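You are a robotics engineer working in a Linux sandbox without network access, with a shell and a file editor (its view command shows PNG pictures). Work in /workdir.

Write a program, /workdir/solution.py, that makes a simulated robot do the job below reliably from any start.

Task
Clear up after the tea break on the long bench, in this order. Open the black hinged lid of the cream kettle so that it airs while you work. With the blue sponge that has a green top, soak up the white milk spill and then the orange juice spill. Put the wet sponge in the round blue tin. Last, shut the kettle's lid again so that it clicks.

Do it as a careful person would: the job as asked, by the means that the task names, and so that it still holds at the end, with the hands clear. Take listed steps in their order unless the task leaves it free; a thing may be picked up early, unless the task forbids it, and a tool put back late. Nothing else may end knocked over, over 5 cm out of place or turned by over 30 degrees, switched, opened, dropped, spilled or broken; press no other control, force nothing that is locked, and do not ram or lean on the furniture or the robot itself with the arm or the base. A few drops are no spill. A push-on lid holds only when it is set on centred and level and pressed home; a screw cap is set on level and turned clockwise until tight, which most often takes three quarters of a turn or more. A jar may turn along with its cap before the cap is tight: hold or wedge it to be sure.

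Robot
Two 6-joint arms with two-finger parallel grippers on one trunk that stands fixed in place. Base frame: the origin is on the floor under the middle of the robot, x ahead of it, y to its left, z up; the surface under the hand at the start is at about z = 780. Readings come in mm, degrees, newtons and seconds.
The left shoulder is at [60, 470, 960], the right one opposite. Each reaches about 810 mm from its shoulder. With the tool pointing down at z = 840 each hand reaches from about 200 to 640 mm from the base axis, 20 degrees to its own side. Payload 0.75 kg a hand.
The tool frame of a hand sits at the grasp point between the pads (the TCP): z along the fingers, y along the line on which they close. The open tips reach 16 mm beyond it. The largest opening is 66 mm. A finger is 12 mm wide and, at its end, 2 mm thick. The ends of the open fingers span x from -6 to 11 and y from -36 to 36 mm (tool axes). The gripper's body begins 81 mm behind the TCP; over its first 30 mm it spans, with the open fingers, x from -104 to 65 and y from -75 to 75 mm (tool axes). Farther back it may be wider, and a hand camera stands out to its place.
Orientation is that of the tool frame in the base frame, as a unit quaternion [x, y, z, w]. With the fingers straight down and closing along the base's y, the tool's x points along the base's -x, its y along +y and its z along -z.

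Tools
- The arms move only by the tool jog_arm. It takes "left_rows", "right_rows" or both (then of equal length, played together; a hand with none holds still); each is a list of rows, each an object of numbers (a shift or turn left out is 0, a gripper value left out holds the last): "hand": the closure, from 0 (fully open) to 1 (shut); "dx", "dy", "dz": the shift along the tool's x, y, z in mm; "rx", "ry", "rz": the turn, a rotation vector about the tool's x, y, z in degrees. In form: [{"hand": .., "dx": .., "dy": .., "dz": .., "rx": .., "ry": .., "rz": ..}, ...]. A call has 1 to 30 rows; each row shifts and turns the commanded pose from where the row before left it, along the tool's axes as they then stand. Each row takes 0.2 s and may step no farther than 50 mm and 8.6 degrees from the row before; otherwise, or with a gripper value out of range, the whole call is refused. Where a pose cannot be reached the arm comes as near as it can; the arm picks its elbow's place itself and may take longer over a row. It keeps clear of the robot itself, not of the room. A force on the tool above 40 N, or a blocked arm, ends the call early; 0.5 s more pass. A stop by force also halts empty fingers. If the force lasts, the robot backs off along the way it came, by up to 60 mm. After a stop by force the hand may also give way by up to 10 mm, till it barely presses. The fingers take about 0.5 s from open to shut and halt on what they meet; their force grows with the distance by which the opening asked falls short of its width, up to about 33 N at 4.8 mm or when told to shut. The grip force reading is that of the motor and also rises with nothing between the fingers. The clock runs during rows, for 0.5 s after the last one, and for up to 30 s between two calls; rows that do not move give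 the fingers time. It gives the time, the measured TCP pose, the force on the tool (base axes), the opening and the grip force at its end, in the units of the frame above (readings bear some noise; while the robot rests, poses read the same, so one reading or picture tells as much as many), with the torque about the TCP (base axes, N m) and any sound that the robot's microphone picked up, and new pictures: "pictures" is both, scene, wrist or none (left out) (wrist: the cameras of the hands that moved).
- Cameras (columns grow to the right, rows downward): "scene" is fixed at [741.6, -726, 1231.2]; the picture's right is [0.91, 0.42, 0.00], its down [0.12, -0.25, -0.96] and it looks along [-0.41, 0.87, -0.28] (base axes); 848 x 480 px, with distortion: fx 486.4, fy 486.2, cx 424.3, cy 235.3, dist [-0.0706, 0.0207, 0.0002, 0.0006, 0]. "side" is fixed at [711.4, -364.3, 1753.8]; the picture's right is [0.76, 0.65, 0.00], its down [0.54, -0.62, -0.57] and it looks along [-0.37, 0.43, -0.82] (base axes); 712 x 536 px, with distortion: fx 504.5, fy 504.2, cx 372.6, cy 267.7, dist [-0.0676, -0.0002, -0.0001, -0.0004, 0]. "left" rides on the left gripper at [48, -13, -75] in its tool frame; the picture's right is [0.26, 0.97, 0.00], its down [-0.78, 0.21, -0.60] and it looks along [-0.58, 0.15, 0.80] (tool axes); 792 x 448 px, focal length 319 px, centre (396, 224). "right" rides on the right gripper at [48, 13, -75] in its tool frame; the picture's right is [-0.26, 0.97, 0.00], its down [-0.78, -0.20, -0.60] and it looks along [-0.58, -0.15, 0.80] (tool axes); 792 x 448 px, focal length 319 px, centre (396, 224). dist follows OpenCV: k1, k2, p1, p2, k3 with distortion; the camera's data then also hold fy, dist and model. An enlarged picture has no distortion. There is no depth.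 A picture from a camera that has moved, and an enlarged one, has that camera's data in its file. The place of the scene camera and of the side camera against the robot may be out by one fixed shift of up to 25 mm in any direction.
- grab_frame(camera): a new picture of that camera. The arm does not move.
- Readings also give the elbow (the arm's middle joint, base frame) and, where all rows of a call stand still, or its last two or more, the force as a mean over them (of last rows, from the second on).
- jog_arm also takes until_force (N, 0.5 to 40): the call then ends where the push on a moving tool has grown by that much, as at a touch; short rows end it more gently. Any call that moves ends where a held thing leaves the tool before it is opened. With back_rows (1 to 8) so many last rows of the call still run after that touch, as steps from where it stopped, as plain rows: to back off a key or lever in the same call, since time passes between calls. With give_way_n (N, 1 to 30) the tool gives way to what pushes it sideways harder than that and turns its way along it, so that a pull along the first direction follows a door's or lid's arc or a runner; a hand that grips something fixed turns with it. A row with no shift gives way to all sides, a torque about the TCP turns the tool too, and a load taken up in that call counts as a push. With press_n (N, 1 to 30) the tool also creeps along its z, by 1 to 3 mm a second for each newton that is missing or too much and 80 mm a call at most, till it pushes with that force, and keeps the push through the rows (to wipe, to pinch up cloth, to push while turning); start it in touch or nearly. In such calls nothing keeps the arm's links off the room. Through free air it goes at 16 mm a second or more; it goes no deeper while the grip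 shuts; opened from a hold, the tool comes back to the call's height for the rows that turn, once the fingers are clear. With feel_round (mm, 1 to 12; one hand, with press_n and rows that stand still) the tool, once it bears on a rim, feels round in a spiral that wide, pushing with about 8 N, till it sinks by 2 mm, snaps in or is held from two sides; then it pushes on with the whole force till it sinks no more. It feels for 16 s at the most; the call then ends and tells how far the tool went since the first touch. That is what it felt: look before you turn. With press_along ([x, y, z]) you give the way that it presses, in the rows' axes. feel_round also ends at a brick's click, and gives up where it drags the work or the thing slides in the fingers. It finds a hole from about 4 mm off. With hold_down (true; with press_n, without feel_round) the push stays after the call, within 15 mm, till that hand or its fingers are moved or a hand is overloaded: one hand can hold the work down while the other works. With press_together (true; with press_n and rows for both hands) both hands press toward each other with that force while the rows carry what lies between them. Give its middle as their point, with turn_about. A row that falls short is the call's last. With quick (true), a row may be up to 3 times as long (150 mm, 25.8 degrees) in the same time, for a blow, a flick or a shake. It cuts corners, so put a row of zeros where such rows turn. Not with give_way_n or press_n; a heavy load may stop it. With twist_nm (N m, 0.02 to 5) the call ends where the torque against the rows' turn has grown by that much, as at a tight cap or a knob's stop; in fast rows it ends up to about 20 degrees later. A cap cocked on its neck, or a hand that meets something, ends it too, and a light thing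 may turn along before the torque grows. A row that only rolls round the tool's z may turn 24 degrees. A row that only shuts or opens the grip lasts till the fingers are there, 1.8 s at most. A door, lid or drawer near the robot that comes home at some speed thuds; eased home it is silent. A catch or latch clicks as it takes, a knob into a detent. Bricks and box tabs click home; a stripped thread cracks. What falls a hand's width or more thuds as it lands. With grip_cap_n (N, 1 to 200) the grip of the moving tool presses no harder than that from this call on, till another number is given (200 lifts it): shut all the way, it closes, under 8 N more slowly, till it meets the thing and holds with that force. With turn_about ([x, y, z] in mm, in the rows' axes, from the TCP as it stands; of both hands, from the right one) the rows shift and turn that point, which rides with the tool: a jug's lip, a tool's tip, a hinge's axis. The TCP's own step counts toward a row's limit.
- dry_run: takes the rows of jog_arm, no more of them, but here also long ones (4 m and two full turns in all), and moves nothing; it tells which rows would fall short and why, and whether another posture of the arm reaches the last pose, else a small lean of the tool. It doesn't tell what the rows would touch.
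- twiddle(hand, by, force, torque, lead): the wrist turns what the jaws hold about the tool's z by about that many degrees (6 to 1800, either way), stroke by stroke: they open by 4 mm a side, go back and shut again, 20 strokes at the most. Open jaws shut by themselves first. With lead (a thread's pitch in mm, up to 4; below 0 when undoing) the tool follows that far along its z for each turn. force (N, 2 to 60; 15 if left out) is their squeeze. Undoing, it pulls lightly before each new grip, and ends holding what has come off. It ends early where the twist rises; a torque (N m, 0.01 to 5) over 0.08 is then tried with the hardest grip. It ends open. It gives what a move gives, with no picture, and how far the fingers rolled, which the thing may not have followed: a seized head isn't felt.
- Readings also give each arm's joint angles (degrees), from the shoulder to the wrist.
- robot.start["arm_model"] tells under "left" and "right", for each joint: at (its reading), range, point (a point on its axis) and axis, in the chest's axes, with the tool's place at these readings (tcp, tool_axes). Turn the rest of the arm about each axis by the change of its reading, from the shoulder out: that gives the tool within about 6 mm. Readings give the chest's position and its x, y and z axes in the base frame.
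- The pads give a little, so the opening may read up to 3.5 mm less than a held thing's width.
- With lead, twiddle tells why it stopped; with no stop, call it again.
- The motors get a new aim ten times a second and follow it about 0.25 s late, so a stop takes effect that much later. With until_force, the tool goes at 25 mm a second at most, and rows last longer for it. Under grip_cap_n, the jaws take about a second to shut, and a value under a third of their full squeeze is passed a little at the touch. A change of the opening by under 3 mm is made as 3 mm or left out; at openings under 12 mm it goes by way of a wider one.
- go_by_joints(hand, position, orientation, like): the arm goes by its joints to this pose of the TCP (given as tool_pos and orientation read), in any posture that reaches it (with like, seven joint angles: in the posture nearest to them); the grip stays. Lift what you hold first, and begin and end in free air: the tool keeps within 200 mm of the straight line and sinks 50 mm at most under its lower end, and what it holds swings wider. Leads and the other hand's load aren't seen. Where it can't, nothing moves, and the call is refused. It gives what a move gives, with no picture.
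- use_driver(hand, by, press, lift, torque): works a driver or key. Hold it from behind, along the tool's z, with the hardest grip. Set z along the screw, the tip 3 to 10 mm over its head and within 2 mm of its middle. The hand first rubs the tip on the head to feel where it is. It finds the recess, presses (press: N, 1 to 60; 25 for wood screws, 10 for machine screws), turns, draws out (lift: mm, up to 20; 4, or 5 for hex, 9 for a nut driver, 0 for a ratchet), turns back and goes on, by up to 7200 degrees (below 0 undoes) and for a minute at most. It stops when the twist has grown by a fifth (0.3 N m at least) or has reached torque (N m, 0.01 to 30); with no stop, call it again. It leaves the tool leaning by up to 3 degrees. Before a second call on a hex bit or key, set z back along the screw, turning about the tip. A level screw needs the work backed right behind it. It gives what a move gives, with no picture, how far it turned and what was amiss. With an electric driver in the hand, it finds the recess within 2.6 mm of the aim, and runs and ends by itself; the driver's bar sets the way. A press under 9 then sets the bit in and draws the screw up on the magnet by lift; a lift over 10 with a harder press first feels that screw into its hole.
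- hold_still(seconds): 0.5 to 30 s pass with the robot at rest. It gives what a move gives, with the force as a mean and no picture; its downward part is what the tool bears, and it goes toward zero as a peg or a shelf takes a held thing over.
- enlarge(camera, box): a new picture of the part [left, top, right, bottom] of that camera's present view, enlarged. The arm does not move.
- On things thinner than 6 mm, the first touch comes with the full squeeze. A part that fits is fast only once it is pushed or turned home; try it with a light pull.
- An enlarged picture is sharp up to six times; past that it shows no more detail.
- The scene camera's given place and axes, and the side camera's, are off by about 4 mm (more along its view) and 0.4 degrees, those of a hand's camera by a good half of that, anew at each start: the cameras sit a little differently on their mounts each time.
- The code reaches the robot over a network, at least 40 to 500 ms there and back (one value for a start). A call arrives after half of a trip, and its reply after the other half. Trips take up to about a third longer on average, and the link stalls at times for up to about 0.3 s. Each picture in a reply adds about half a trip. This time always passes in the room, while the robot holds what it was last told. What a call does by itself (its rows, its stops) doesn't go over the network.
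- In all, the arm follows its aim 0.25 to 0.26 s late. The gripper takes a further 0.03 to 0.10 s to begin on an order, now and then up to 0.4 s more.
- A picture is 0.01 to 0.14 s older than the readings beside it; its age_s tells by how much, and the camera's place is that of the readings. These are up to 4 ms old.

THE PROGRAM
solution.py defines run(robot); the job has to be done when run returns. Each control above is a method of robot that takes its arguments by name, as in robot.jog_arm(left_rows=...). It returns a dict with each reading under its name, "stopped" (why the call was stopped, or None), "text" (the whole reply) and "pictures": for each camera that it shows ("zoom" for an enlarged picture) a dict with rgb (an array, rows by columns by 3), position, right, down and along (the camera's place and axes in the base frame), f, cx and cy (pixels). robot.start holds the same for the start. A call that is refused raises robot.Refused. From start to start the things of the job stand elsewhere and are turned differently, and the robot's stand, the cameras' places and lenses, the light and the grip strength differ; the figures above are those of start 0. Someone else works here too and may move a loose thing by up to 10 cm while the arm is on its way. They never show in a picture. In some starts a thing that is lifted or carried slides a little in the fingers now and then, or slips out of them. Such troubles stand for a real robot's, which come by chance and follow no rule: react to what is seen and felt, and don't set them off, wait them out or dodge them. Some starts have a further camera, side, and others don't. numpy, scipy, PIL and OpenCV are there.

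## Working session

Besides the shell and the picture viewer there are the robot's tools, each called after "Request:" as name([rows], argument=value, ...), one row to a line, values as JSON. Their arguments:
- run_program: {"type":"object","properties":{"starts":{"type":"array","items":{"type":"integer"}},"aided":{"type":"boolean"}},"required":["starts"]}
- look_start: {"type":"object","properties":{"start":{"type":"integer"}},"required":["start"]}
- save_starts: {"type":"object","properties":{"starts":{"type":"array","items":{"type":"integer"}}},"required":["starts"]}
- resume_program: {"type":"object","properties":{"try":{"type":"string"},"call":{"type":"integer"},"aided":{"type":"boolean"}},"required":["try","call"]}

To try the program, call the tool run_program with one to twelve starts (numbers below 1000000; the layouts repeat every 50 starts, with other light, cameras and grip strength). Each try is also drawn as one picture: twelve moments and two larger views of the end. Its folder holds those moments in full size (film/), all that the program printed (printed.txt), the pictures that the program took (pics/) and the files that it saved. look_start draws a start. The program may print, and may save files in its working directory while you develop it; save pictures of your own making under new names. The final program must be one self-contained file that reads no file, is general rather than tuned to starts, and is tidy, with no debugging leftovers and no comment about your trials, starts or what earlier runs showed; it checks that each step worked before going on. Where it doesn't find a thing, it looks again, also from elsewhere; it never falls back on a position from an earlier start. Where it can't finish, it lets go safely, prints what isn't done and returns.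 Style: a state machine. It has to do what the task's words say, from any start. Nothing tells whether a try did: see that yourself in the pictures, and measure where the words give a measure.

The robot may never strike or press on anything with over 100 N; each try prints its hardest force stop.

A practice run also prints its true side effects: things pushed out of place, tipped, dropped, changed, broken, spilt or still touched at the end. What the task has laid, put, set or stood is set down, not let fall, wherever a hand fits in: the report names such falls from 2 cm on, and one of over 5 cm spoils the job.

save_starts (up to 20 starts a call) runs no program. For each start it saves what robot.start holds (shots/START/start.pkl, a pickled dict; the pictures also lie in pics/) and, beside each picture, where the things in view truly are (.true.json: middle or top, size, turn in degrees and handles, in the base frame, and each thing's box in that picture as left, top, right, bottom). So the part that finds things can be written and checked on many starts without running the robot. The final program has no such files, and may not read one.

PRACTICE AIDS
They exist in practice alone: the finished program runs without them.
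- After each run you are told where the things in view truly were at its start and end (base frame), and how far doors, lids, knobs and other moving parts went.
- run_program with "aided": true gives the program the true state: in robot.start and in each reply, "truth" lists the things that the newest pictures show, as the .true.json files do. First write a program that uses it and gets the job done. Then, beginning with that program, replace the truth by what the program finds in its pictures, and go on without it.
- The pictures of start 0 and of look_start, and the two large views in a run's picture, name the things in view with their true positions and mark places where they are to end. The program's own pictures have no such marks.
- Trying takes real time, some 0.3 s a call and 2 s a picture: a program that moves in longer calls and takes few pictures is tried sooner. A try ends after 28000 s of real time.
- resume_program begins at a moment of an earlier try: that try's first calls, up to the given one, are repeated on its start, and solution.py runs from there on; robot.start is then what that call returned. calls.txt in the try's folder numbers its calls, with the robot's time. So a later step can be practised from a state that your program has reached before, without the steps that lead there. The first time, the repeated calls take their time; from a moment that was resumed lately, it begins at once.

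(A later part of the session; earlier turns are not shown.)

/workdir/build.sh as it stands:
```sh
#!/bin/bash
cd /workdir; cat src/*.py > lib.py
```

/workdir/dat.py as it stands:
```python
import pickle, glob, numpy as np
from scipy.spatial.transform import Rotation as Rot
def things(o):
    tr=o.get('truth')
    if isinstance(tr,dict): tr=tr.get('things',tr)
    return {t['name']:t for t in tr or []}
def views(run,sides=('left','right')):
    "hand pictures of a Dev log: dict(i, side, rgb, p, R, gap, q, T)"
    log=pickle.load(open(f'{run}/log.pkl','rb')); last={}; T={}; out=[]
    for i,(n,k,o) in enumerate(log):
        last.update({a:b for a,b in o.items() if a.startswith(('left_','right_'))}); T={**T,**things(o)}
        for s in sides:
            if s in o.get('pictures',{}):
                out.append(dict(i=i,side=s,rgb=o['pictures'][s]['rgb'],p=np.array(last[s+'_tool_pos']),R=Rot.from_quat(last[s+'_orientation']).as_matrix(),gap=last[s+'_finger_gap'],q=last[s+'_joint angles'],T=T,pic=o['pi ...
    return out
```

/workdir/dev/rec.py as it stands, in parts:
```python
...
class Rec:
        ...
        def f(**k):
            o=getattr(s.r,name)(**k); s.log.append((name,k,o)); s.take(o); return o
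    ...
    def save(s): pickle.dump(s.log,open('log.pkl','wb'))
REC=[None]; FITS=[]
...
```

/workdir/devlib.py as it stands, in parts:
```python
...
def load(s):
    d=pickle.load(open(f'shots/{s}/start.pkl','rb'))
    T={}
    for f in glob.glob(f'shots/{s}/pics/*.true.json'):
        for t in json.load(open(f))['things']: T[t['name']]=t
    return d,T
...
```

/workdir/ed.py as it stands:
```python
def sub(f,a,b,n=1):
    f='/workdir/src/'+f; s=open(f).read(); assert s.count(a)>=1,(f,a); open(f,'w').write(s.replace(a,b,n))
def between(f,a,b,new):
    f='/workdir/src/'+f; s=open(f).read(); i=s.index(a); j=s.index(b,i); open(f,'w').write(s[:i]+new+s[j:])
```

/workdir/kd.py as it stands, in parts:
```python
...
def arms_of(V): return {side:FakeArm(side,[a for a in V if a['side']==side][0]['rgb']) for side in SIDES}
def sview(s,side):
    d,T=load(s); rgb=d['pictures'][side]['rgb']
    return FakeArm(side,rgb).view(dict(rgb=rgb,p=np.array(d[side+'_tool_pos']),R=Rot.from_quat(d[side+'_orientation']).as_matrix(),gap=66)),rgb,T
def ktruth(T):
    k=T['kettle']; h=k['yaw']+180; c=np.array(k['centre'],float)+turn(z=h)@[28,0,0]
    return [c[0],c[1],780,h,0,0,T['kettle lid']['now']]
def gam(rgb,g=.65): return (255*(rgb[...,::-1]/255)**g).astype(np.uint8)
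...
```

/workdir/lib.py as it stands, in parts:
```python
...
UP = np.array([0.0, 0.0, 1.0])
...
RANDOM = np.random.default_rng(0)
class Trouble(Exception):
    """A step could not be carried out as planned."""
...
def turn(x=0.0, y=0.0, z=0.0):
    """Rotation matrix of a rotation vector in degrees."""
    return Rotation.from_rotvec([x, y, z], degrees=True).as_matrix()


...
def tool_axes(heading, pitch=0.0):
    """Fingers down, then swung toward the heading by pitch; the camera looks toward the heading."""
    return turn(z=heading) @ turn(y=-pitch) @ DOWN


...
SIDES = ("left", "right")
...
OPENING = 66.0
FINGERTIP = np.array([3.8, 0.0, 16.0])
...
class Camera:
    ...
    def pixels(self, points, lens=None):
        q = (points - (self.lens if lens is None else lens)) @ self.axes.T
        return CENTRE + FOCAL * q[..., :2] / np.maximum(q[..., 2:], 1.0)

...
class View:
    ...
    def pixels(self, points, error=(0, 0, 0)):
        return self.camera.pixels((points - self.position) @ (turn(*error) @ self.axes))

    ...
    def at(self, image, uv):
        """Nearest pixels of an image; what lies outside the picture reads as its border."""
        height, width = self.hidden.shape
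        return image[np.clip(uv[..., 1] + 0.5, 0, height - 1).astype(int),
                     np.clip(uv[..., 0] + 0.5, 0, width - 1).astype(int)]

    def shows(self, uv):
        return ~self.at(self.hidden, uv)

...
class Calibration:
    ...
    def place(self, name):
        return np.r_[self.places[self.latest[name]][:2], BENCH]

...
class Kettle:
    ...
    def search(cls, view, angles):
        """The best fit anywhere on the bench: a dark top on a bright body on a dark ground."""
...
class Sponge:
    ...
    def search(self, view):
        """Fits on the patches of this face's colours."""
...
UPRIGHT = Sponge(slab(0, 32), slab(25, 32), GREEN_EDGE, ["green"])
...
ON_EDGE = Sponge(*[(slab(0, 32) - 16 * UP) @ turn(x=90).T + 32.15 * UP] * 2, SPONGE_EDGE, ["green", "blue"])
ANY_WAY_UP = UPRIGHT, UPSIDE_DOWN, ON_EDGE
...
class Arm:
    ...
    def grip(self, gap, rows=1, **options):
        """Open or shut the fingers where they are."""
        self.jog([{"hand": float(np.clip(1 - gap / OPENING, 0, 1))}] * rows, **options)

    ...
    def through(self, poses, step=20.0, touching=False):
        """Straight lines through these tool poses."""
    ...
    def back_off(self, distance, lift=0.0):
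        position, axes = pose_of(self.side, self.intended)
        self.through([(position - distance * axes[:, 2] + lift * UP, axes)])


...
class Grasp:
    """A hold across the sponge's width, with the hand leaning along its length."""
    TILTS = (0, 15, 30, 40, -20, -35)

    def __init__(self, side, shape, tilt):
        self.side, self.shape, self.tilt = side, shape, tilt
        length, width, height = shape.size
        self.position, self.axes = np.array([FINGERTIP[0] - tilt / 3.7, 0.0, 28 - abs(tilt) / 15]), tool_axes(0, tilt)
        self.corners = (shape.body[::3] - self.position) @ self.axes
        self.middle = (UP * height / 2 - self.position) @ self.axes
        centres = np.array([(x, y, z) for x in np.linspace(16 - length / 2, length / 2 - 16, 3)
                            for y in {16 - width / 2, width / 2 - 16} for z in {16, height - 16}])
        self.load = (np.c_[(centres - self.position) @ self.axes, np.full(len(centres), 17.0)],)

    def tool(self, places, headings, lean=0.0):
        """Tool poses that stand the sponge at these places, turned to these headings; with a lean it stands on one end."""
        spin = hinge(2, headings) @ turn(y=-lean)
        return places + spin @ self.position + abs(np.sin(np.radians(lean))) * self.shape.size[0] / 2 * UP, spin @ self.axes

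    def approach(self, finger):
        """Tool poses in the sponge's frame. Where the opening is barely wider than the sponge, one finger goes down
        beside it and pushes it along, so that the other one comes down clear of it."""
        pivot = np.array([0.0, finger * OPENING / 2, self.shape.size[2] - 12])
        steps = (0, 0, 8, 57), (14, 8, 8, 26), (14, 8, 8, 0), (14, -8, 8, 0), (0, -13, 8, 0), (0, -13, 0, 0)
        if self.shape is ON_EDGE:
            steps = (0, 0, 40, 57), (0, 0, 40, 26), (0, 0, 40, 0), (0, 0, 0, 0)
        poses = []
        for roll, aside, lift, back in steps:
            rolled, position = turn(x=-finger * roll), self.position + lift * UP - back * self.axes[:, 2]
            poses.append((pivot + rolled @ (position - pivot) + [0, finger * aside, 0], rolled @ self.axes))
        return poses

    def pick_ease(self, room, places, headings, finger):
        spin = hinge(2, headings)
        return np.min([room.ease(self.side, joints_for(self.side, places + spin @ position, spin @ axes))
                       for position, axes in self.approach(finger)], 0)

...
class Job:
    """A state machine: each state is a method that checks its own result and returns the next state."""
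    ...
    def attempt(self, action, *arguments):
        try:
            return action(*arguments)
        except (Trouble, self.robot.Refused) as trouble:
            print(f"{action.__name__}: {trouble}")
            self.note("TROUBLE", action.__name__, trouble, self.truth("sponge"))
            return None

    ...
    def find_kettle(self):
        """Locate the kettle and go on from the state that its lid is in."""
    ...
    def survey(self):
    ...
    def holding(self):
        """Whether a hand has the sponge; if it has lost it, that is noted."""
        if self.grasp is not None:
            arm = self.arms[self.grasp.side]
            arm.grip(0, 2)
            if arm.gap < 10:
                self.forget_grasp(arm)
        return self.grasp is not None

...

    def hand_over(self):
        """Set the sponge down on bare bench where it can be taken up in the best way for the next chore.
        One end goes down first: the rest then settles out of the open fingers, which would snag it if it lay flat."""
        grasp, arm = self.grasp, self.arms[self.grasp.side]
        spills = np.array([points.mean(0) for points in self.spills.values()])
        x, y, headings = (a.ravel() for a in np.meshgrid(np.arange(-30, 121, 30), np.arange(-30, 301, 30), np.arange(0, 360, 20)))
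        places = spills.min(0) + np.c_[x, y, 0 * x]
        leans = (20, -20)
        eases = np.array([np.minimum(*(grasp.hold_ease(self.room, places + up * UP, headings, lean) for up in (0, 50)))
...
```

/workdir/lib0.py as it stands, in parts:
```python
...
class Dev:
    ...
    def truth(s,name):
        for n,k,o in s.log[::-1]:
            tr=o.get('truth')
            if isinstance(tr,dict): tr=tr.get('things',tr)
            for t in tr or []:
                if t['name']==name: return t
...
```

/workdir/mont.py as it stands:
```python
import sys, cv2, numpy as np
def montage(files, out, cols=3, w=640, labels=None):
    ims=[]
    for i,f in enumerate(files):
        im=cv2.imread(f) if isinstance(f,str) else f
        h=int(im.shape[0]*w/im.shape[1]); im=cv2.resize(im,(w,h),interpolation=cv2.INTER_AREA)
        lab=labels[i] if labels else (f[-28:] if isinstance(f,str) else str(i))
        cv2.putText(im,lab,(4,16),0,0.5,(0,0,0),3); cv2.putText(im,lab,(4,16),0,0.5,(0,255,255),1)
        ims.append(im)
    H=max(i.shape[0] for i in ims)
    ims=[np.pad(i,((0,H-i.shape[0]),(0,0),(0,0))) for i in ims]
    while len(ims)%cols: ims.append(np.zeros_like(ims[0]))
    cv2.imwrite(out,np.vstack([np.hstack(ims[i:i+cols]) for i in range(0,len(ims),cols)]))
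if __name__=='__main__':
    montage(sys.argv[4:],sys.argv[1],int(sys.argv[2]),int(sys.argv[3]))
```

View /workdir/runs/030_start37/m.png

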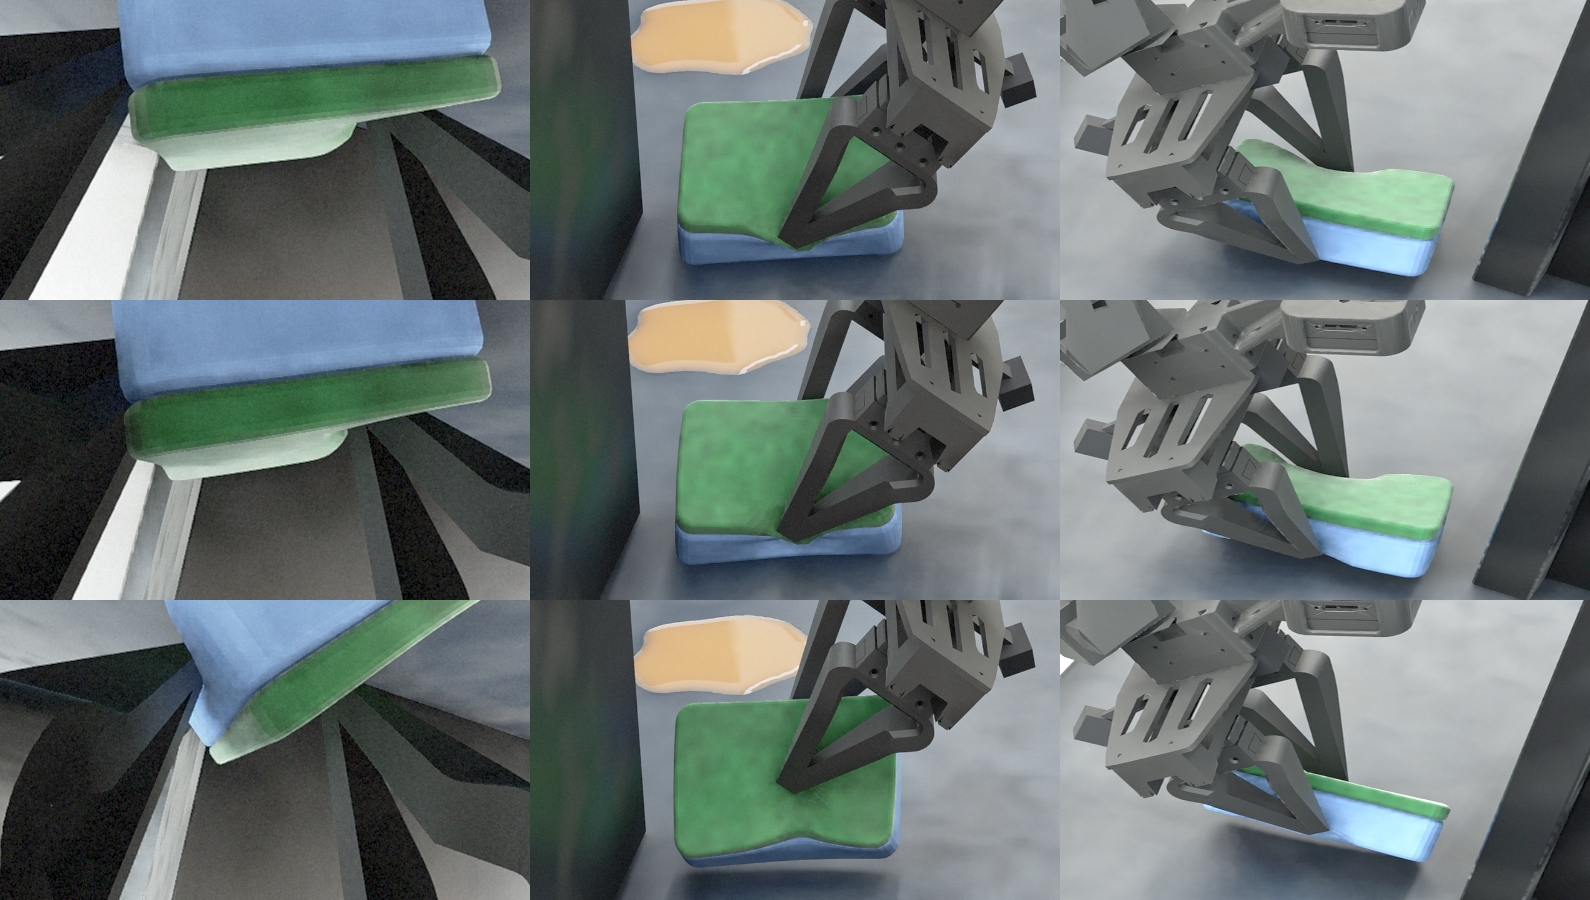

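```bash
cd /workdir && cat > /tmp/e.py <<'EOF'
from ed import *
sub('j_grasp.py','''        self.position, self.axes = np.array([FINGERTIP[0] - tilt / 3.7, 0.0, 28 - abs(tilt) / 15]), tool_axes(0, tilt)
''','''        self.axes, self.tip = tool_axes(0, tilt), (11 + abs(tilt) / 12) * UP
        self.position = self.tip - self.axes @ FINGERTIP
''')
sub('j_grasp.py','''    TILTS = (0, 15, 30, 40, -20, -35)
''','''    TILTS = (0, 15, 30, 40, -20, -35)
    # The way in: the hand's roll, and how far the first fingertip stands aside of, above and back from its place.
    WAY_IN = (0, 0, 8, 57), (22, 8, 5, 26), (22, 8, 5, 0), (22, -7, 5, 0), (5, -14, 13, 0), (0, -16, 0, 0)
    WAY_IN_ON_EDGE = (0, 0, 40, 57), (0, 0, 40, 26), (0, 0, 40, 0), (0, 0, 0, 0)
''')
between('j_grasp.py','        pivot = np.array([0.0, finger','    def pick_ease','''        pad, poses = np.array([0.0, finger * OPENING / 2, 0.0]), []
        for roll, aside, above, back in self.WAY_IN_ON_EDGE if self.shape is ON_EDGE else self.WAY_IN:
            axes = turn(x=-finger * roll) @ self.axes
            poses.append((self.tip + pad + [0, finger * aside, above] - axes @ (FINGERTIP + pad + back * UP), axes))
        return poses

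''')
J='m_job.py'
between(J,'        if arm.gap < 10:\n            raise Trouble("the fingers missed the sponge")','    def hand_over','''        held = arm.position, arm.axes
        arm.back_off(0, 30)
        arm.grip(0, 4)
        self.note("lifted", arm.gap)
        if not grasp.holds(arm.gap):
            arm.through([held], 10, touching=True)
            arm.grip(OPENING)
            raise Trouble("the sponge does not sit right in the fingers")
        self.grasp, arm.load, self.room.sponge, self.engaged = grasp, grasp.load, None, None
        return self.choose_step

''')
sub('j_grasp.py','    def tool(self','''    def holds(self, gap):
        """Whether this opening is that of the squeezed sponge; it is smaller when the sponge has rolled or is gone."""
        return 0.9 * self.shape.size[1] - 16 < gap < self.shape.size[1] - 2

    def tool(self''')
EOF
PYTHONPATH=. python /tmp/e.py && cat > dev/e3.py <<'EOF'
WAYS={'A':((0,0,8,57),(14,8,8,26),(14,8,8,0),(14,-8,8,0),(0,-13,8,0),(0,-13,0,0)),'B':Grasp.WAY_IN,
      'C':((0,0,8,57),(18,8,7,26),(18,8,7,0),(18,-7,7,0),(0,-14,11,0),(0,-15,0,0))}
def _ranked(self,shape):
    return sorted([(RANDOM.uniform(0,40),Grasp(s,shape,t)) for s,t in product(SIDES,Grasp.TILTS)],key=lambda e:-e[0])
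def run(robot):
    global RANDOM
    r=REC[0]=Rec(robot); j=r.job=Job(r); RANDOM=np.random.default_rng(int(robot.start['pictures']['left']['rgb'].sum())%1000)
    Job.ranked_grasps=_ranked
    out=[]
    _n=Job.note
    def note(self,*a):
        if a[0]=='pick': out.append([way,a[1][0],a[2],self.sponge.shape is UPRIGHT])
        if a[0]=='gripped': out[-1]+=[int(self.truth('sponge')[2]-796),a[1]]
        if a[0]=='lifted': out[-1]+=[a[1]]
        if a[0]=='TROUBLE' and out: out[-1]+=[str(a[2])[:40]]
        _n(self,*a)
    Job.note=note
    try:
        j.find_kettle(); j.todo.remove('open'); j.survey()
        n=0
        for k in range(60):
            way='BC'[n%2]; Grasp.WAY_IN=WAYS[way]
            state=j.hand_over if j.holding() else j.pick_sponge if j.sponge else j.find_sponge
            if state==j.hand_over:
                n+=1
                if n>=8: break
            if j.attempt(state) is None: j.attempt(j.recover)
    finally:
        r.save(); pickle.dump(out,open('picks.pkl','wb'))
EOF
./mk.sh e3; python - <<'EOF'
from lib import *
np.set_printoptions(precision=1,suppress=True)
for t in (0,40,-35):
    g=Grasp('left',UPRIGHT,t); print(t,g.position)
    for p,R in g.approach(1): print('   ',p+R@(FINGERTIP+[0,33,0]),p+R@(FINGERTIP-[0,33,0]))
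EOF
```

```text
0 [ 3.8  0.  27. ]
    [ 0. 33. 76.] [  0. -33.  76.]
    [ 0.  50.7 40.1] [  0.  -10.5  64.8]
    [ 0. 41. 16.] [  0.  -20.2  40.7]
    [ 0. 26. 16.] [  0.  -35.2  40.7]
    [ 0. 19. 24.] [  0.  -46.7  29.8]
    [ 0. 17. 11.] [  0. -49.  11.]
40 [-7.4  0.  29. ]
    [-36.6  33.   66. ] [-36.6 -33.   66. ]
    [-16.7  48.5  37.8] [-16.7 -12.7  62.5]
    [ 0.  41.  19.3] [  0.  -20.2  44.1]
    [ 0.  26.  19.3] [  0.  -35.2  44.1]
    [ 0.  19.  27.3] [  0.  -46.7  33.1]
    [ 0.  17.  14.3] [  0.  -49.   14.3]
-35 [12.3  0.  24.8]
    [32.7 33.  68.6] [ 32.7 -33.   68.6]
    [14.9 49.  38.7] [ 14.9 -12.2  63.4]
    [ 0.  41.  18.9] [  0.  -20.2  43.6]
    [ 0.  26.  18.9] [  0.  -35.2  43.6]
    [ 0.  19.  26.9] [  0.  -46.7  32.7]
    [ 0.  17.  13.9] [  0.  -49.   13.9]
```

Request:
run_program(starts=[37,36,3,9,18,25,31,34], aided=true)

```text
start 37: the program ran to its end; ended at 544 s after 237 calls; force stops 0; side effects: sink sponge was dropped, not set down; sponge was let fall 31 cm into its place; picture: runs/031_start37/film.png
truly, at the start (base frame, mm): kettle lid middle [330.0, -254.0, 979.0], turned to -0.0 degrees (shut 0.0, open 82.0); sponge middle [359.0, 278.0, 796.0]; biscuit tin middle [530.0, -92.0, 822.0], turned 84.0 degrees; kettle middle [330.0, -282.0, 878.0], turned -90.0 degrees; old television middle [623.0, 640.0, 1272.0], turned -90.0 degrees; kettle switch middle [233.0, -306.0, 802.0], turned to -0.0 degrees (shut 0.0, open 14.0); yellow pot middle [350.0, -440.0, 830.0], turned 180.0 degrees
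truly, at the end (base frame, mm): kettle lid middle [330.0, -254.0, 979.0], turned to -0.0 degrees (shut 0.0, open 82.0); sponge middle [371.0, 380.0, 827.0]; biscuit tin middle [530.0, -92.0, 822.0], turned 84.0 degrees; old television middle [623.0, 640.0, 1272.0], turned -90.0 degrees; kettle middle [330.0, -282.0, 878.0], turned -90.0 degrees
truly, parts that move: kettle lid turns from 0 (shut) to 82 (open) degrees: -0 at the start, -0 to -0 on the way, -0 at the end; kettle switch turns from 0 (shut) to 14 (open) degrees: -0 at the start, -0 to -0 on the way, -0 at the end
find_sponge: the sponge is nowhere in sight
pick_sponge: the sponge is not where it was
pick_sponge: the sponge is not where it was
pick_sponge: the sponge is not where it was
pick_sponge: the sponge is not where it was
pick_sponge: the sponge is not where it was
pick_sponge: neither hand gets at the sponge
pick_sponge: neither hand gets at the sponge
pick_sponge: neither hand gets at the sponge
pick_sponge: neither hand gets at the sponge
pick_sponge: the sponge is not where it was
pick_sponge: the sponge is not where it was
pick_sponge: neither hand gets at the sponge
pick_sponge: the sponge is not where it was
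pick_sponge: neither hand gets at the sponge
pick_sponge: neither hand gets at the sponge
pick_sponge: neither hand gets at the sponge
pick_sponge: neither hand gets at the sponge
pick_sponge: neither hand gets at the sponge
pick_sponge: neither hand gets at the sponge
pick_sponge: neither hand gets at the sponge
pick_sponge: neither hand gets at the sponge

start 36: the program ran to its end; ended at 386 s after 153 calls; force stops 0; side effects: sink sponge is still touched; picture: runs/031_start36/film.png
truly, at the start (base frame, mm): kettle lid middle [330.0, -254.0, 979.0], turned to -0.0 degrees (shut 0.0, open 82.0); sponge middle [389.0, 244.0, 796.0]; biscuit tin middle [544.0, -79.0, 822.0], turned -6.0 degrees; kettle middle [330.0, -282.0, 878.0], turned -90.0 degrees; old television middle [623.0, 640.0, 1272.0], turned -90.0 degrees; kettle switch middle [233.0, -306.0, 802.0], turned to -0.0 degrees (shut 0.0, open 14.0); yellow pot middle [350.0, -440.0, 830.0], turned 180.0 degrees
truly, at the end (base frame, mm): kettle lid middle [330.0, -254.0, 979.0], turned to -0.0 degrees (shut 0.0, open 82.0); sponge middle [313.0, 172.0, 828.0]; biscuit tin middle [544.0, -79.0, 822.0], turned -6.0 degrees; kettle middle [330.0, -282.0, 878.0], turned -90.0 degrees; kettle switch middle [233.0, -306.0, 802.0], turned to -0.0 degrees (shut 0.0, open 14.0); yellow pot middle [350.0, -440.0, 830.0], turned 180.0 degrees
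truly, parts that move: kettle lid turns from 0 (shut) to 82 (open) degrees: -0 at the start, -0 to -0 on the way, -0 at the end; kettle switch turns from 0 (shut) to 14 (open) degrees: -0 at the start, -0 to -0 on the way, -0 at the end

start 3: the program ran to its end; ended at 472 s after 242 calls; force stops 0; side effects: sink sponge is still touched; sink sponge was dropped, not set down; picture: runs/031_start3/film.png
truly, at the start (base frame, mm): kettle lid middle [331.0, -303.0, 979.0], turned to -0.0 degrees (shut 0.0, open 82.0); sponge middle [288.0, 104.0, 796.0]; biscuit tin middle [590.0, -89.0, 822.0], turned -6.0 degrees; kettle middle [330.0, -331.0, 878.0], turned -90.0 degrees; old television middle [622.0, 590.0, 1272.0], turned -90.0 degrees; kettle switch middle [233.0, -355.0, 802.0], turned to -0.0 degrees (shut 0.0, open 14.0); yellow pot middle [350.0, -490.0, 830.0], turned -180.0 degrees
truly, at the end (base frame, mm): kettle lid middle [331.0, -303.0, 979.0], turned to -0.0 degrees (shut 0.0, open 82.0); sponge middle [304.0, 156.0, 823.0]; biscuit tin middle [590.0, -89.0, 822.0], turned -6.0 degrees; kettle middle [330.0, -331.0, 878.0], turned -90.0 degrees; kettle switch middle [233.0, -355.0, 802.0], turned to -0.0 degrees (shut 0.0, open 14.0)
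truly, parts that move: kettle lid turns from 0 (shut) to 82 (open) degrees: -0 at the start, -0 to -0 on the way, -0 at the end; kettle switch turns from 0 (shut) to 14 (open) degrees: -0 at the start, -0 to -0 on the way, -0 at the end
find_sponge: the sponge is nowhere in sight
find_sponge: the sponge is nowhere in sight
find_sponge: the sponge is nowhere in sight

start 9: the program ran to its end; ended at 1729 s after 914 calls; force stops 0; side effects: sink sponge was dropped, not set down; sponge was let fall 27 cm into its place; picture: runs/031_start9/film.png
truly, at the start (base frame, mm): kettle lid middle [331.0, -153.0, 979.0], turned to -0.0 degrees (shut 0.0, open 82.0); sponge middle [322.0, 333.0, 796.0]; biscuit tin middle [583.0, -22.0, 822.0], turned -112.0 degrees; kettle middle [330.0, -181.0, 878.0], turned -90.0 degrees; kettle switch middle [233.0, -205.0, 802.0], turned to -0.0 degrees (shut 0.0, open 14.0); yellow pot middle [350.0, -340.0, 830.0], turned -180.0 degrees
truly, at the end (base frame, mm): kettle lid middle [331.0, -153.0, 979.0], turned to -0.0 degrees (shut 0.0, open 82.0); sponge middle [442.0, 289.0, 796.0]; biscuit tin middle [583.0, -22.0, 822.0], turned -112.0 degrees; kettle middle [330.0, -181.0, 878.0], turned -90.0 degrees; kettle switch middle [233.0, -205.0, 802.0], turned to -0.0 degrees (shut 0.0, open 14.0); yellow pot middle [350.0, -340.0, 830.0], turned -180.0 degrees
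truly, parts that move: kettle lid turns from 0 (shut) to 82 (open) degrees: -0 at the start, -0 to -0 on the way, -0 at the end; kettle switch turns from 0 (shut) to 14 (open) degrees: -0 at the start, -0 to -0 on the way, -0 at the end
find_sponge: the sponge is nowhere in sight
find_sponge: the sponge is nowhere in sight
find_sponge: the sponge is nowhere in sight
pick_sponge: the sponge is not where it was
find_sponge: the sponge is nowhere in sight
find_sponge: the sponge is nowhere in sight
find_sponge: the sponge is nowhere in sight
find_sponge: the sponge is nowhere in sight
find_sponge: the sponge is nowhere in sight
find_sponge: the sponge is nowhere in sight
find_sponge: the sponge is nowhere in sight
find_sponge: the sponge is nowhere in sight
find_sponge: the sponge is nowhere in sight
find_sponge: the sponge is nowhere in sight
find_sponge: the sponge is nowhere in sight
find_sponge: the sponge is nowhere in sight
find_sponge: the sponge is nowhere in sight
find_sponge: the sponge is nowhere in sight
find_sponge: the sponge is nowhere in sight
find_sponge: the sponge is nowhere in sight
find_sponge: the sponge is nowhere in sight
find_sponge: the sponge is nowhere in sight
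find_sponge: the sponge is nowhere in sight
find_sponge: the sponge is nowhere in sight
find_sponge: the sponge is nowhere in sight
find_sponge: the sponge is nowhere in sight
find_sponge: the sponge is nowhere in sight
find_sponge: the sponge is nowhere in sight
find_sponge: the sponge is nowhere in sight
find_sponge: the sponge is nowhere in sight
find_sponge: the sponge is nowhere in sight
find_sponge: the sponge is nowhere in sight
find_sponge: the sponge is nowhere in sight
find_sponge: the sponge is nowhere in sight
find_sponge: the sponge is nowhere in sight
find_sponge: the sponge is nowhere in sight
find_sponge: the sponge is nowhere in sight
find_sponge: the sponge is nowhere in sight
find_sponge: the sponge is nowhere in sight
find_sponge: the sponge is nowhere in sight
find_sponge: the sponge is nowhere in sight
find_sponge: the sponge is nowhere in sight
find_sponge: the sponge is nowhere in sight
find_sponge: the sponge is nowhere in sight
find_sponge: the sponge is nowhere in sight
find_sponge: the sponge is nowhere in sight
find_sponge: the sponge is nowhere in sight
find_sponge: the sponge is nowhere in sight

start 18: the program ran to its end; ended at 492 s after 176 calls; force stops 0; side effects: sink sponge is still touched; picture: runs/031_start18/film.png
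truly, at the start (base frame, mm): kettle lid middle [330.0, -254.0, 979.0], turned to -0.0 degrees (shut 0.0, open 82.0); sponge middle [256.0, 211.0, 796.0]; biscuit tin middle [570.0, -163.0, 822.0], turned 121.0 degrees; kettle middle [330.0, -282.0, 878.0], turned -90.0 degrees; old television middle [623.0, 640.0, 1272.0], turned -90.0 degrees; kettle switch middle [233.0, -306.0, 802.0], turned to -0.0 degrees (shut 0.0, open 14.0); yellow pot middle [350.0, -440.0, 830.0], turned 180.0 degrees
truly, at the end (base frame, mm): kettle lid middle [330.0, -254.0, 979.0], turned to -0.0 degrees (shut 0.0, open 82.0); sponge middle [368.0, 223.0, 823.0]; biscuit tin middle [570.0, -163.0, 822.0], turned 121.0 degrees; kettle middle [330.0, -282.0, 878.0], turned -90.0 degrees; kettle switch middle [233.0, -306.0, 802.0], turned to -0.0 degrees (shut 0.0, open 14.0)
truly, parts that move: kettle lid turns from 0 (shut) to 82 (open) degrees: -0 at the start, -0 to -0 on the way, -0 at the end; kettle switch turns from 0 (shut) to 14 (open) degrees: -0 at the start, -0 to -0 on the way, -0 at the end
pick_sponge: the sponge does not sit right in the fingers

start 25: the program ran to its end; ended at 352 s after 146 calls; force stops 0; side effects: sink sponge is still touched; picture: runs/031_start25/film.png
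truly, at the start (base frame, mm): kettle lid middle [330.0, -304.0, 979.0], turned to -0.0 degrees (shut 0.0, open 82.0); sponge middle [255.0, 31.0, 796.0]; biscuit tin middle [572.0, -179.0, 822.0], turned -111.0 degrees; old television middle [623.0, 590.0, 1272.0], turned -90.0 degrees; kettle middle [330.0, -332.0, 878.0], turned -90.0 degrees; kettle switch middle [233.0, -356.0, 802.0], turned to -0.0 degrees (shut 0.0, open 14.0); yellow pot middle [350.0, -490.0, 830.0], turned 180.0 degrees
truly, at the end (base frame, mm): kettle lid middle [330.0, -304.0, 979.0], turned to -0.0 degrees (shut 0.0, open 82.0); sponge middle [338.0, 154.0, 822.0]; biscuit tin middle [572.0, -179.0, 822.0], turned -111.0 degrees; kettle middle [330.0, -332.0, 878.0], turned -90.0 degrees
truly, parts that move: kettle lid turns from 0 (shut) to 82 (open) degrees: -0 at the start, -0 to -0 on the way, -0 at the end; kettle switch turns from 0 (shut) to 14 (open) degrees: -0 at the start, -0 to -0 on the way, -0 at the end

start 31: the program ran to its end; ended at 348 s after 150 calls; force stops 0; side effects: sink sponge is still touched; picture: runs/031_start31/film.png
truly, at the start (base frame, mm): kettle lid middle [330.0, -254.0, 979.0], turned to -0.0 degrees (shut 0.0, open 82.0); sponge middle [310.0, 88.0, 796.0]; biscuit tin middle [584.0, -235.0, 822.0], turned -176.0 degrees; kettle middle [330.0, -282.0, 878.0], turned -90.0 degrees; kettle switch middle [233.0, -306.0, 802.0], turned to -0.0 degrees (shut 0.0, open 14.0); old television middle [623.0, 640.0, 1272.0], turned -90.0 degrees; yellow pot middle [350.0, -440.0, 830.0], turned 180.0 degrees
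truly, at the end (base frame, mm): kettle lid middle [330.0, -254.0, 979.0], turned to -0.0 degrees (shut 0.0, open 82.0); sponge middle [315.0, 123.0, 822.0]; biscuit tin middle [584.0, -235.0, 822.0], turned -176.0 degrees; kettle middle [330.0, -282.0, 878.0], turned -90.0 degrees; kettle switch middle [233.0, -306.0, 802.0], turned to -0.0 degrees (shut 0.0, open 14.0)
truly, parts that move: kettle lid turns from 0 (shut) to 82 (open) degrees: -0 at the start, -0 to -0 on the way, -0 at the end; kettle switch turns from 0 (shut) to 14 (open) degrees: -0 at the start, -0 to -0 on the way, -0 at the end

start 34: the program ran to its end; ended at 378 s after 159 calls; force stops 0; side effects: sink sponge is still touched; picture: runs/031_start34/film.png
truly, at the start (base frame, mm): kettle lid middle [331.0, -253.0, 979.0], turned to -0.0 degrees (shut 0.0, open 82.0); sponge middle [353.0, 244.0, 796.0]; biscuit tin middle [546.0, -136.0, 822.0], turned 165.0 degrees; kettle middle [330.0, -281.0, 878.0], turned -90.0 degrees; old television middle [622.0, 640.0, 1272.0], turned -90.0 degrees; kettle switch middle [233.0, -305.0, 802.0], turned to -0.0 degrees (shut 0.0, open 14.0); yellow pot middle [350.0, -440.0, 830.0], turned -180.0 degrees
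truly, at the end (base frame, mm): kettle lid middle [331.0, -253.0, 979.0], turned to -0.0 degrees (shut 0.0, open 82.0); sponge middle [297.0, 174.0, 825.0]; biscuit tin middle [546.0, -136.0, 822.0], turned 165.0 degrees; kettle middle [330.0, -281.0, 878.0], turned -90.0 degrees; kettle switch middle [233.0, -305.0, 802.0], turned to -0.0 degrees (shut 0.0, open 14.0); yellow pot middle [350.0, -440.0, 830.0], turned -180.0 degrees
truly, parts that move: kettle lid turns from 0 (shut) to 82 (open) degrees: -0 at the start, -0 to -0 on the way, -0 at the end; kettle switch turns from 0 (shut) to 14 (open) degrees: -0 at the start, -0 to -0 on the way, -0 at the end
pick_sponge: the left arm stopped in row 4 (left hand): the held thing left the tool; the commanded pose is now the measured one
```

```bash
cd /workdir && python - <<'EOF'
import pickle
for s in (37,36,3,9,18,25,31,34):
    o=pickle.load(open(f'runs/031_start{s}/picks.pkl','rb'))
    print(s,' | '.join(' '.join(str(x) for x in p if x is not True)[:34] for p in o[:11]))
EOF
for s in 37 3 9; do echo == $s; grep -v " cal \|tinfit\|stock\|corner" runs/031_start$s/notes.txt | awk '/TROUBLE/{print; exit} {print}' | tail -8 | cut -c1-150; done
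```

```text
37 B l -35 0 54.0 49.0 | C l 15 0 52.4 49.8 | B l 15 0 51.3 50.2 | C l -35 | C l -20 0 52.8 49.8 | B l -35 0 52.4 49.4 the sponge is  | C l 40 False | C l 40 False the sponge is not whe | C l -35 False the sponge is not wh | C l 40 False the sponge is not whe | C l 40 False the sponge is not whe
36 B l -35 0 49.4 43.7 | C l -35 0 49.4 46.6 | B l 0 0 51.4 48.5 | C l 0 0 53.3 53.0 | B l 0 0 49.7 48.2 | C l -20 0 51.4 48.7 | B l 30 0 53.0 51.8 | C l 0 0 51.1 49.0
3 B l -20 0 51.9 51.9 | C l 0 0 49.5 46.5 | B l 30 0 51.6 51.6 | C l 0 0 53.7 50.7 the sponge is no | B l -35 | B l -35 0 50.4 44.7 the sponge is  | C l -35 0 51.6 51.3 | B l -20 0 50.1 47.4 | C l -35 0 50.4 47.4
9 B l -35 0 53.8 52.6 | C l 15 0 53.3 52.1 | B l -20 0 53.5 52.3 | C l 0 0 52.3 50.9 the sponge is no | B l -35 False the sponge is not wh
18 B l 15 | B l -20 0 51.7 48.9 | C l 40 0 52.9 50.0 | B l 0 0 52.4 48.0 | C l 30 0 50.3 45.7 | B l -35 | B l 40 0 54.4 51.6 | C l 40 0 51.5 51.4 | B l 15 0 52.6 48.2 | C l -35 0 48.0 40.2 the sponge doe | C l -35
25 B l 15 0 50.9 49.4 | C l -35 | C l -20 0 50.8 47.9 | B l -20 0 51.0 49.4 | C l -35 0 53.0 52.9 | B l 40 0 54.6 53.2 | C l -20 0 51.0 48.1 | B l 40 0 54.5 53.0 | C l -20 0 51.0 49.4
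31 B l 15 0 51.8 50.2 | C l -20 0 51.6 50.0 | B l -20 0 51.8 50.0 | C l -20 0 50.0 48.2 | B l -35 0 51.6 48.4 | C l 15 0 51.6 50.0 | B l -35 0 50.2 48.4 | C l -20 0 51.8 50.2
34 B l 30 | B l 30 0 52.6 48.2 | C l 15 0 50.4 47.5 | B l 30 0 51.8 51.8 | C l 40 0 51.1 the left arm stopped | C l 0 0 52.6 52.6 | B l -20 0 53.3 52.6 | C l 0 | C l 15 0 50.4 47.5 | B l -35 0 54.7 51.8 | C l 15 0 50.0 50.0
== 37
[100] 248s sponge [353.7 434.8 781.4 130.7 2 -2.5] 0.85 242 [342 434 796] 
[102] 255s gripped 52.40 [-9.5 7.7 -2.6] 
[104] 258s lifted 49.40 
[105] 259s over [309.3 429.6 780 ] 200 20 
[108] 273s low [301 431 807] 
[109] 275s opened [298 432 796] 
[110] 277s drawn off [301 432 848] 
[126] 300s TROUBLE find_sponge the sponge is nowhere in sight [339 360 1147] 
== 3
[70] 158s sponge [291.4 145 780.1 23.3 0.5 -0.4] 0.90 127 [292 146 796] 
[72] 165s gripped 53.70 [0.9 1.8 -1.6] 
[74] 168s lifted 50.70 
[75] 169s over [291.7 142.9 780 ] 0 -20 
[77] 174s low [296 145 812] 
[78] 176s opened [290 144 796] 
[79] 177s drawn off [286 137 831] 
[97] 206s TROUBLE find_sponge the sponge is nowhere in sight [385 165 1132] 
== 9
[69] 171s sponge [290.2 238.6 779.9 42.9 1.5 0.3] 0.90 223 [294 238 796] 
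[71] 180s gripped 52.30 [-2.5 -3 -0.7] 
[73] 183s lifted 50.90 
[74] 184s over [294.7 237.4 780 ] 0 -20 
[76] 190s low [303 236 810] 
[77] 193s opened [297 237 796] 
[78] 195s drawn off [296 231 832] 
[96] 231s TROUBLE find_sponge the sponge is nowhere in sight [456 135 1135] 
```

```bash
cd /workdir && ./build.sh; cat kd.py | head -40; python - <<'EOF'
from kd import *
for run in ('031_start9','031_start37'):
    V=views('runs/'+run); print(run,[(v['i'],v['side'][0],int(v['T']['sponge']['centre'][2])) for v in V if 125<v['i']<175][:24])
EOF
```

```text
from lib import *
from dat import *
from mont import montage
from devlib import load
np.set_printoptions(precision=1,suppress=True,linewidth=200)
class FakeArm:
    def __init__(s,side,rgb): s.side=side; s.camera=Camera(side); s.camera.calibrate(rgb); s.offsets=np.zeros(6)
    joints=property(lambda s:s.motors+s.offsets); position=property(lambda s:pose_of(s.side,s.joints)[0]); axes=property(lambda s:pose_of(s.side,s.joints)[1])
    def view(s,v): s.motors=joints_for(s.side,v['p'],v['R']); s.gap=v['gap']; return View(s,v['rgb'])
def arms_of(V): return {side:FakeArm(side,[a for a in V if a['side']==side][0]['rgb']) for side in SIDES}
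def sview(s,side):
    d,T=load(s); rgb=d['pictures'][side]['rgb']
    return FakeArm(side,rgb).view(dict(rgb=rgb,p=np.array(d[side+'_tool_pos']),R=Rot.from_quat(d[side+'_orientation']).as_matrix(),gap=66)),rgb,T
def ktruth(T):
    k=T['kettle']; h=k['yaw']+180; c=np.array(k['centre'],float)+turn(z=h)@[28,0,0]
    return [c[0],c[1],780,h,0,0,T['kettle lid']['now']]
def gam(rgb,g=.65): return (255*(rgb[...,::-1]/255)**g).astype(np.uint8)
def draw(f,rgb,zoom=1):
    im=cv2.resize(gam(rgb),None,fx=zoom,fy=zoom,interpolation=cv2.INTER_CUBIC)
    pts,mv,n,t,found,w=f.edges(3); uv=t-found[:,None]*n
    for a,b,c in zip(uv,found,w):
        cv2.circle(im,np.int32((a+.5)*zoom*16-8),12,(0,255,0) if abs(b)<1.3 and c>.5 else (0,0,255),-1,cv2.LINE_AA,4)
    return im
def crop(im,f,zoom,size=200):
    u,v=(f.pixels(np.array([[0,0,30.]]))[0]*zoom).astype(int); im=np.pad(im,((2000,2000),(2000,2000),(0,0))); s=size*zoom//2
    return im[v+2000-s:v+2000+s,u+2000-s:u+2000+s]
031_start9 [(126, 'r', 796), (128, 'l', 796), (130, 'l', 796), (132, 'l', 796), (134, 'l', 796), (135, 'l', 796), (137, 'l', 796), (139, 'l', 796), (140, 'l', 796), (142, 'r', 796), (146, 'l', 796), (148, 'l', 796), (150, 'l', 796), (152, 'l', 796), (154, 'l', 796), (156, 'l', 796), (158, 'l', 796), (159, 'l', 796), (160, 'l', 796), (162, 'l', 796), (164, 'r', 796), (165, 'l', 796), (166, 'l', 796), (168, 'l', 796)]
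031_start37 [(126, 'l', 1147), (127, 'l', 1147), (128, 'l', 1147), (130, 'l', 1233), (132, 'l', 1161), (133, 'l', 1161), (135, 'l', 1088), (137, 'l', 1226), (139, 'l', 828), (141, 'l', 827), (143, 'l', 827), (146, 'l', 827), (149, 'l', 827), (151, 'l', 827), (152, 'l', 827), (156, 'l', 827), (158, 'l', 827), (159, 'l', 827), (160, 'l', 827), (162, 'l', 827), (165, 'l', 827), (167, 'l', 827), (168, 'l', 827), (170, 'l', 827)]
```

```bash
cd /workdir && cat > t20.py <<'EOF'
from kd import *
import sys
ims=[]
for run,ids in [(a.split(':')[0],[int(i) for i in a.split(':')[1].split(',')]) for a in sys.argv[1:]]:
    V=views('runs/'+run); A=arms_of(V)
    for v in V:
        if v['i'] in ids:
            view=A[v['side']].view(v); c=np.array(v['T']['sponge']['centre'])
            res=[max(((round(f.match,2),f.count) for f in s.search(view)),default=None) for s in ANY_WAY_UP]
            print(run,v['i'],[None if r is None else (float(r[0]),r[1]) for r in res])
            u,w=view.pixels(c).astype(int); im=np.pad(gam(v['rgb'],.6),((500,500),(500,500),(0,0)))
            u,w=np.clip(u,0,792),np.clip(w,0,448)
            im=cv2.resize(im[w+400:w+600,u+400:u+600],(300,300)); cv2.putText(im,f"{run[9:]} {v['i']}",(5,20),0,.6,(0,255,255),2); ims.append(im)
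while len(ims)%5: ims.append(ims[0]*0)
cv2.imwrite('v/a.png',np.vstack([np.hstack(ims[k:k+5]) for k in range(0,len(ims),5)]))
EOF
python t20.py 031_start9:126,128,130,132,134 031_start37:139,141,143,146,149
```

```text
031_start9 126 [None, (0.2, 66), (0.21, 64)]
031_start9 128 [None, None, None]
031_start9 130 [None, None, None]
031_start9 132 [None, (0.28, 45), (0.39, 44)]
031_start9 134 [None, (0.39, 41), (0.4, 53)]
031_start37 139 [None, None, None]
031_start37 141 [None, (0.34, 63), (0.28, 57)]
031_start37 143 [None, (0.48, 58), (0.54, 67)]
031_start37 146 [None, (0.34, 120), (0.57, 148)]
031_start37 149 [(0.25, 192), (0.51, 148), (0.52, 136)]
```

View /workdir/v/a.png

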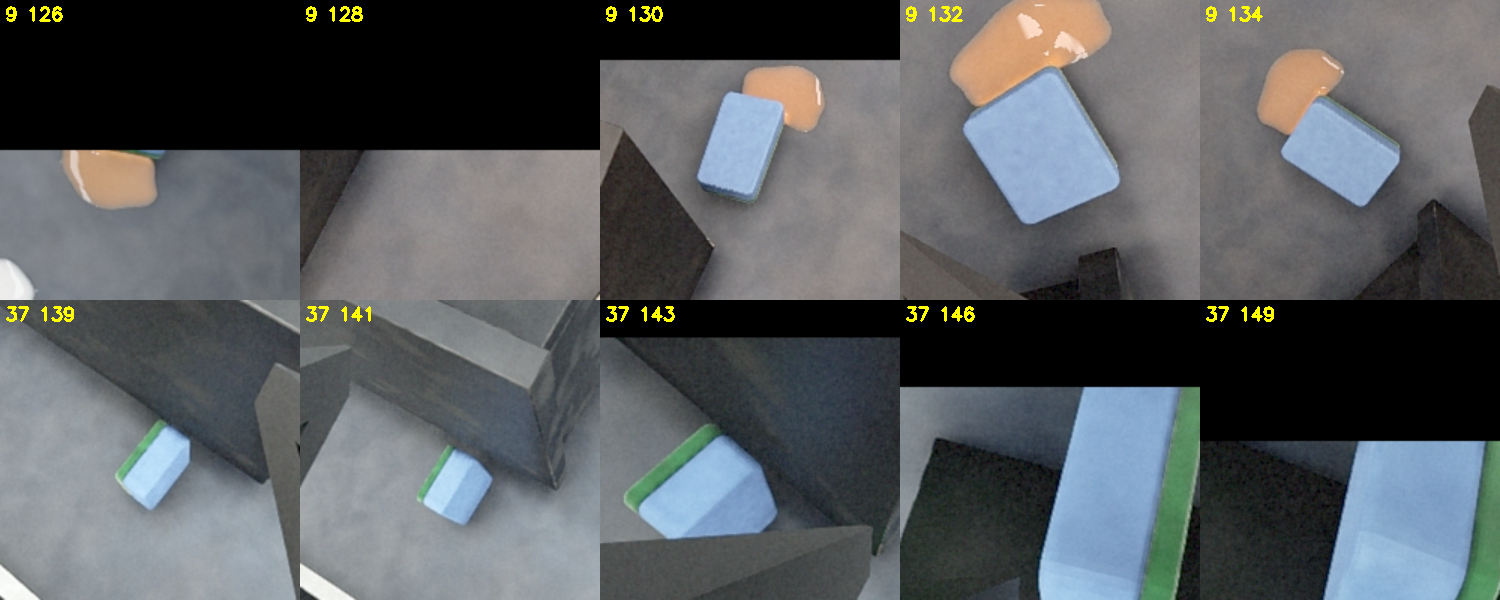

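```bash
cd /workdir && cat > t21.py <<'EOF'
from kd import *
for run,ids in (('031_start9',(130,132,134,142)),('031_start37',(139,143,146))):
    V=views('runs/'+run); A=arms_of(V)
    for v in V:
        if v['i'] in ids:
            view=A[v['side']].view(v); r,g,b=np.moveaxis(view.rgb,-1,0); m=view.bright&(b>1.3*r)&~view.hidden
            ok=~view.hidden&~view.bright
            print(run,v['i'],m.sum(),np.median(view.rgb[m],0),np.percentile((b/r)[m],[5,50,95]).round(2).tolist(),'dark',np.median(view.rgb[ok],0))
out=[]
for s in range(40):
    for side in SIDES:
        view,rgb,T=sview(s,side); K=np.array(ktruth(T)[:3]); r,g,b=np.moveaxis(view.rgb+1,-1,0)
        uv=view.pixels(K+np.array([(x,y,0) for x in range(-60,200,10) for y in range(100,160,10)])); sh=view.shows(uv)
        w=view.bright&~view.hidden&(b<1.5*r)&(r<1.15*b)
        if sh.sum()>50: out.append((np.median(view.at(b/r,uv)[sh]),np.median(view.at(view.grey,uv)[sh]),np.median((b/r)[w])))
print(np.percentile(out,[0,10,50,90,100],axis=0).round(2).tolist())
EOF
python t21.py
```

```text
031_start9 130 2674 [120.1 154.2 201.6] [1.57, 1.67, 1.72] dark [49.5 44.5 40.9]
031_start9 132 2685 [113.7 146.  191.8] [1.62, 1.69, 1.72] dark [69.5 67.1 68.4]
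031_start9 134 2944 [105.7 136.5 179.3] [1.59, 1.69, 1.75] dark [68.  64.5 64.1]
031_start9 142 1483 [105.1 151.  211.5] [1.93, 2.01, 2.04] dark [78.6 81.3 86. ]
031_start37 139 1290 [143.4 194.7 238.9] [1.55, 1.65, 1.91] dark [72.4 77.  78.6]
031_start37 143 1891 [111.7 161.9 211.7] [1.77, 1.9, 1.99] dark [68.4 76.5 82.6]
031_start37 146 11828 [ 91.6 133.1 183.5] [1.65, 2.0, 2.12] dark [43.  45.9 45.5]
[[0.99, 39.75, 0.88], [1.15, 50.27, 0.99], [1.24, 57.94, 1.06], [1.35, 71.57, 1.14], [1.47, 78.01, 1.18]]
```

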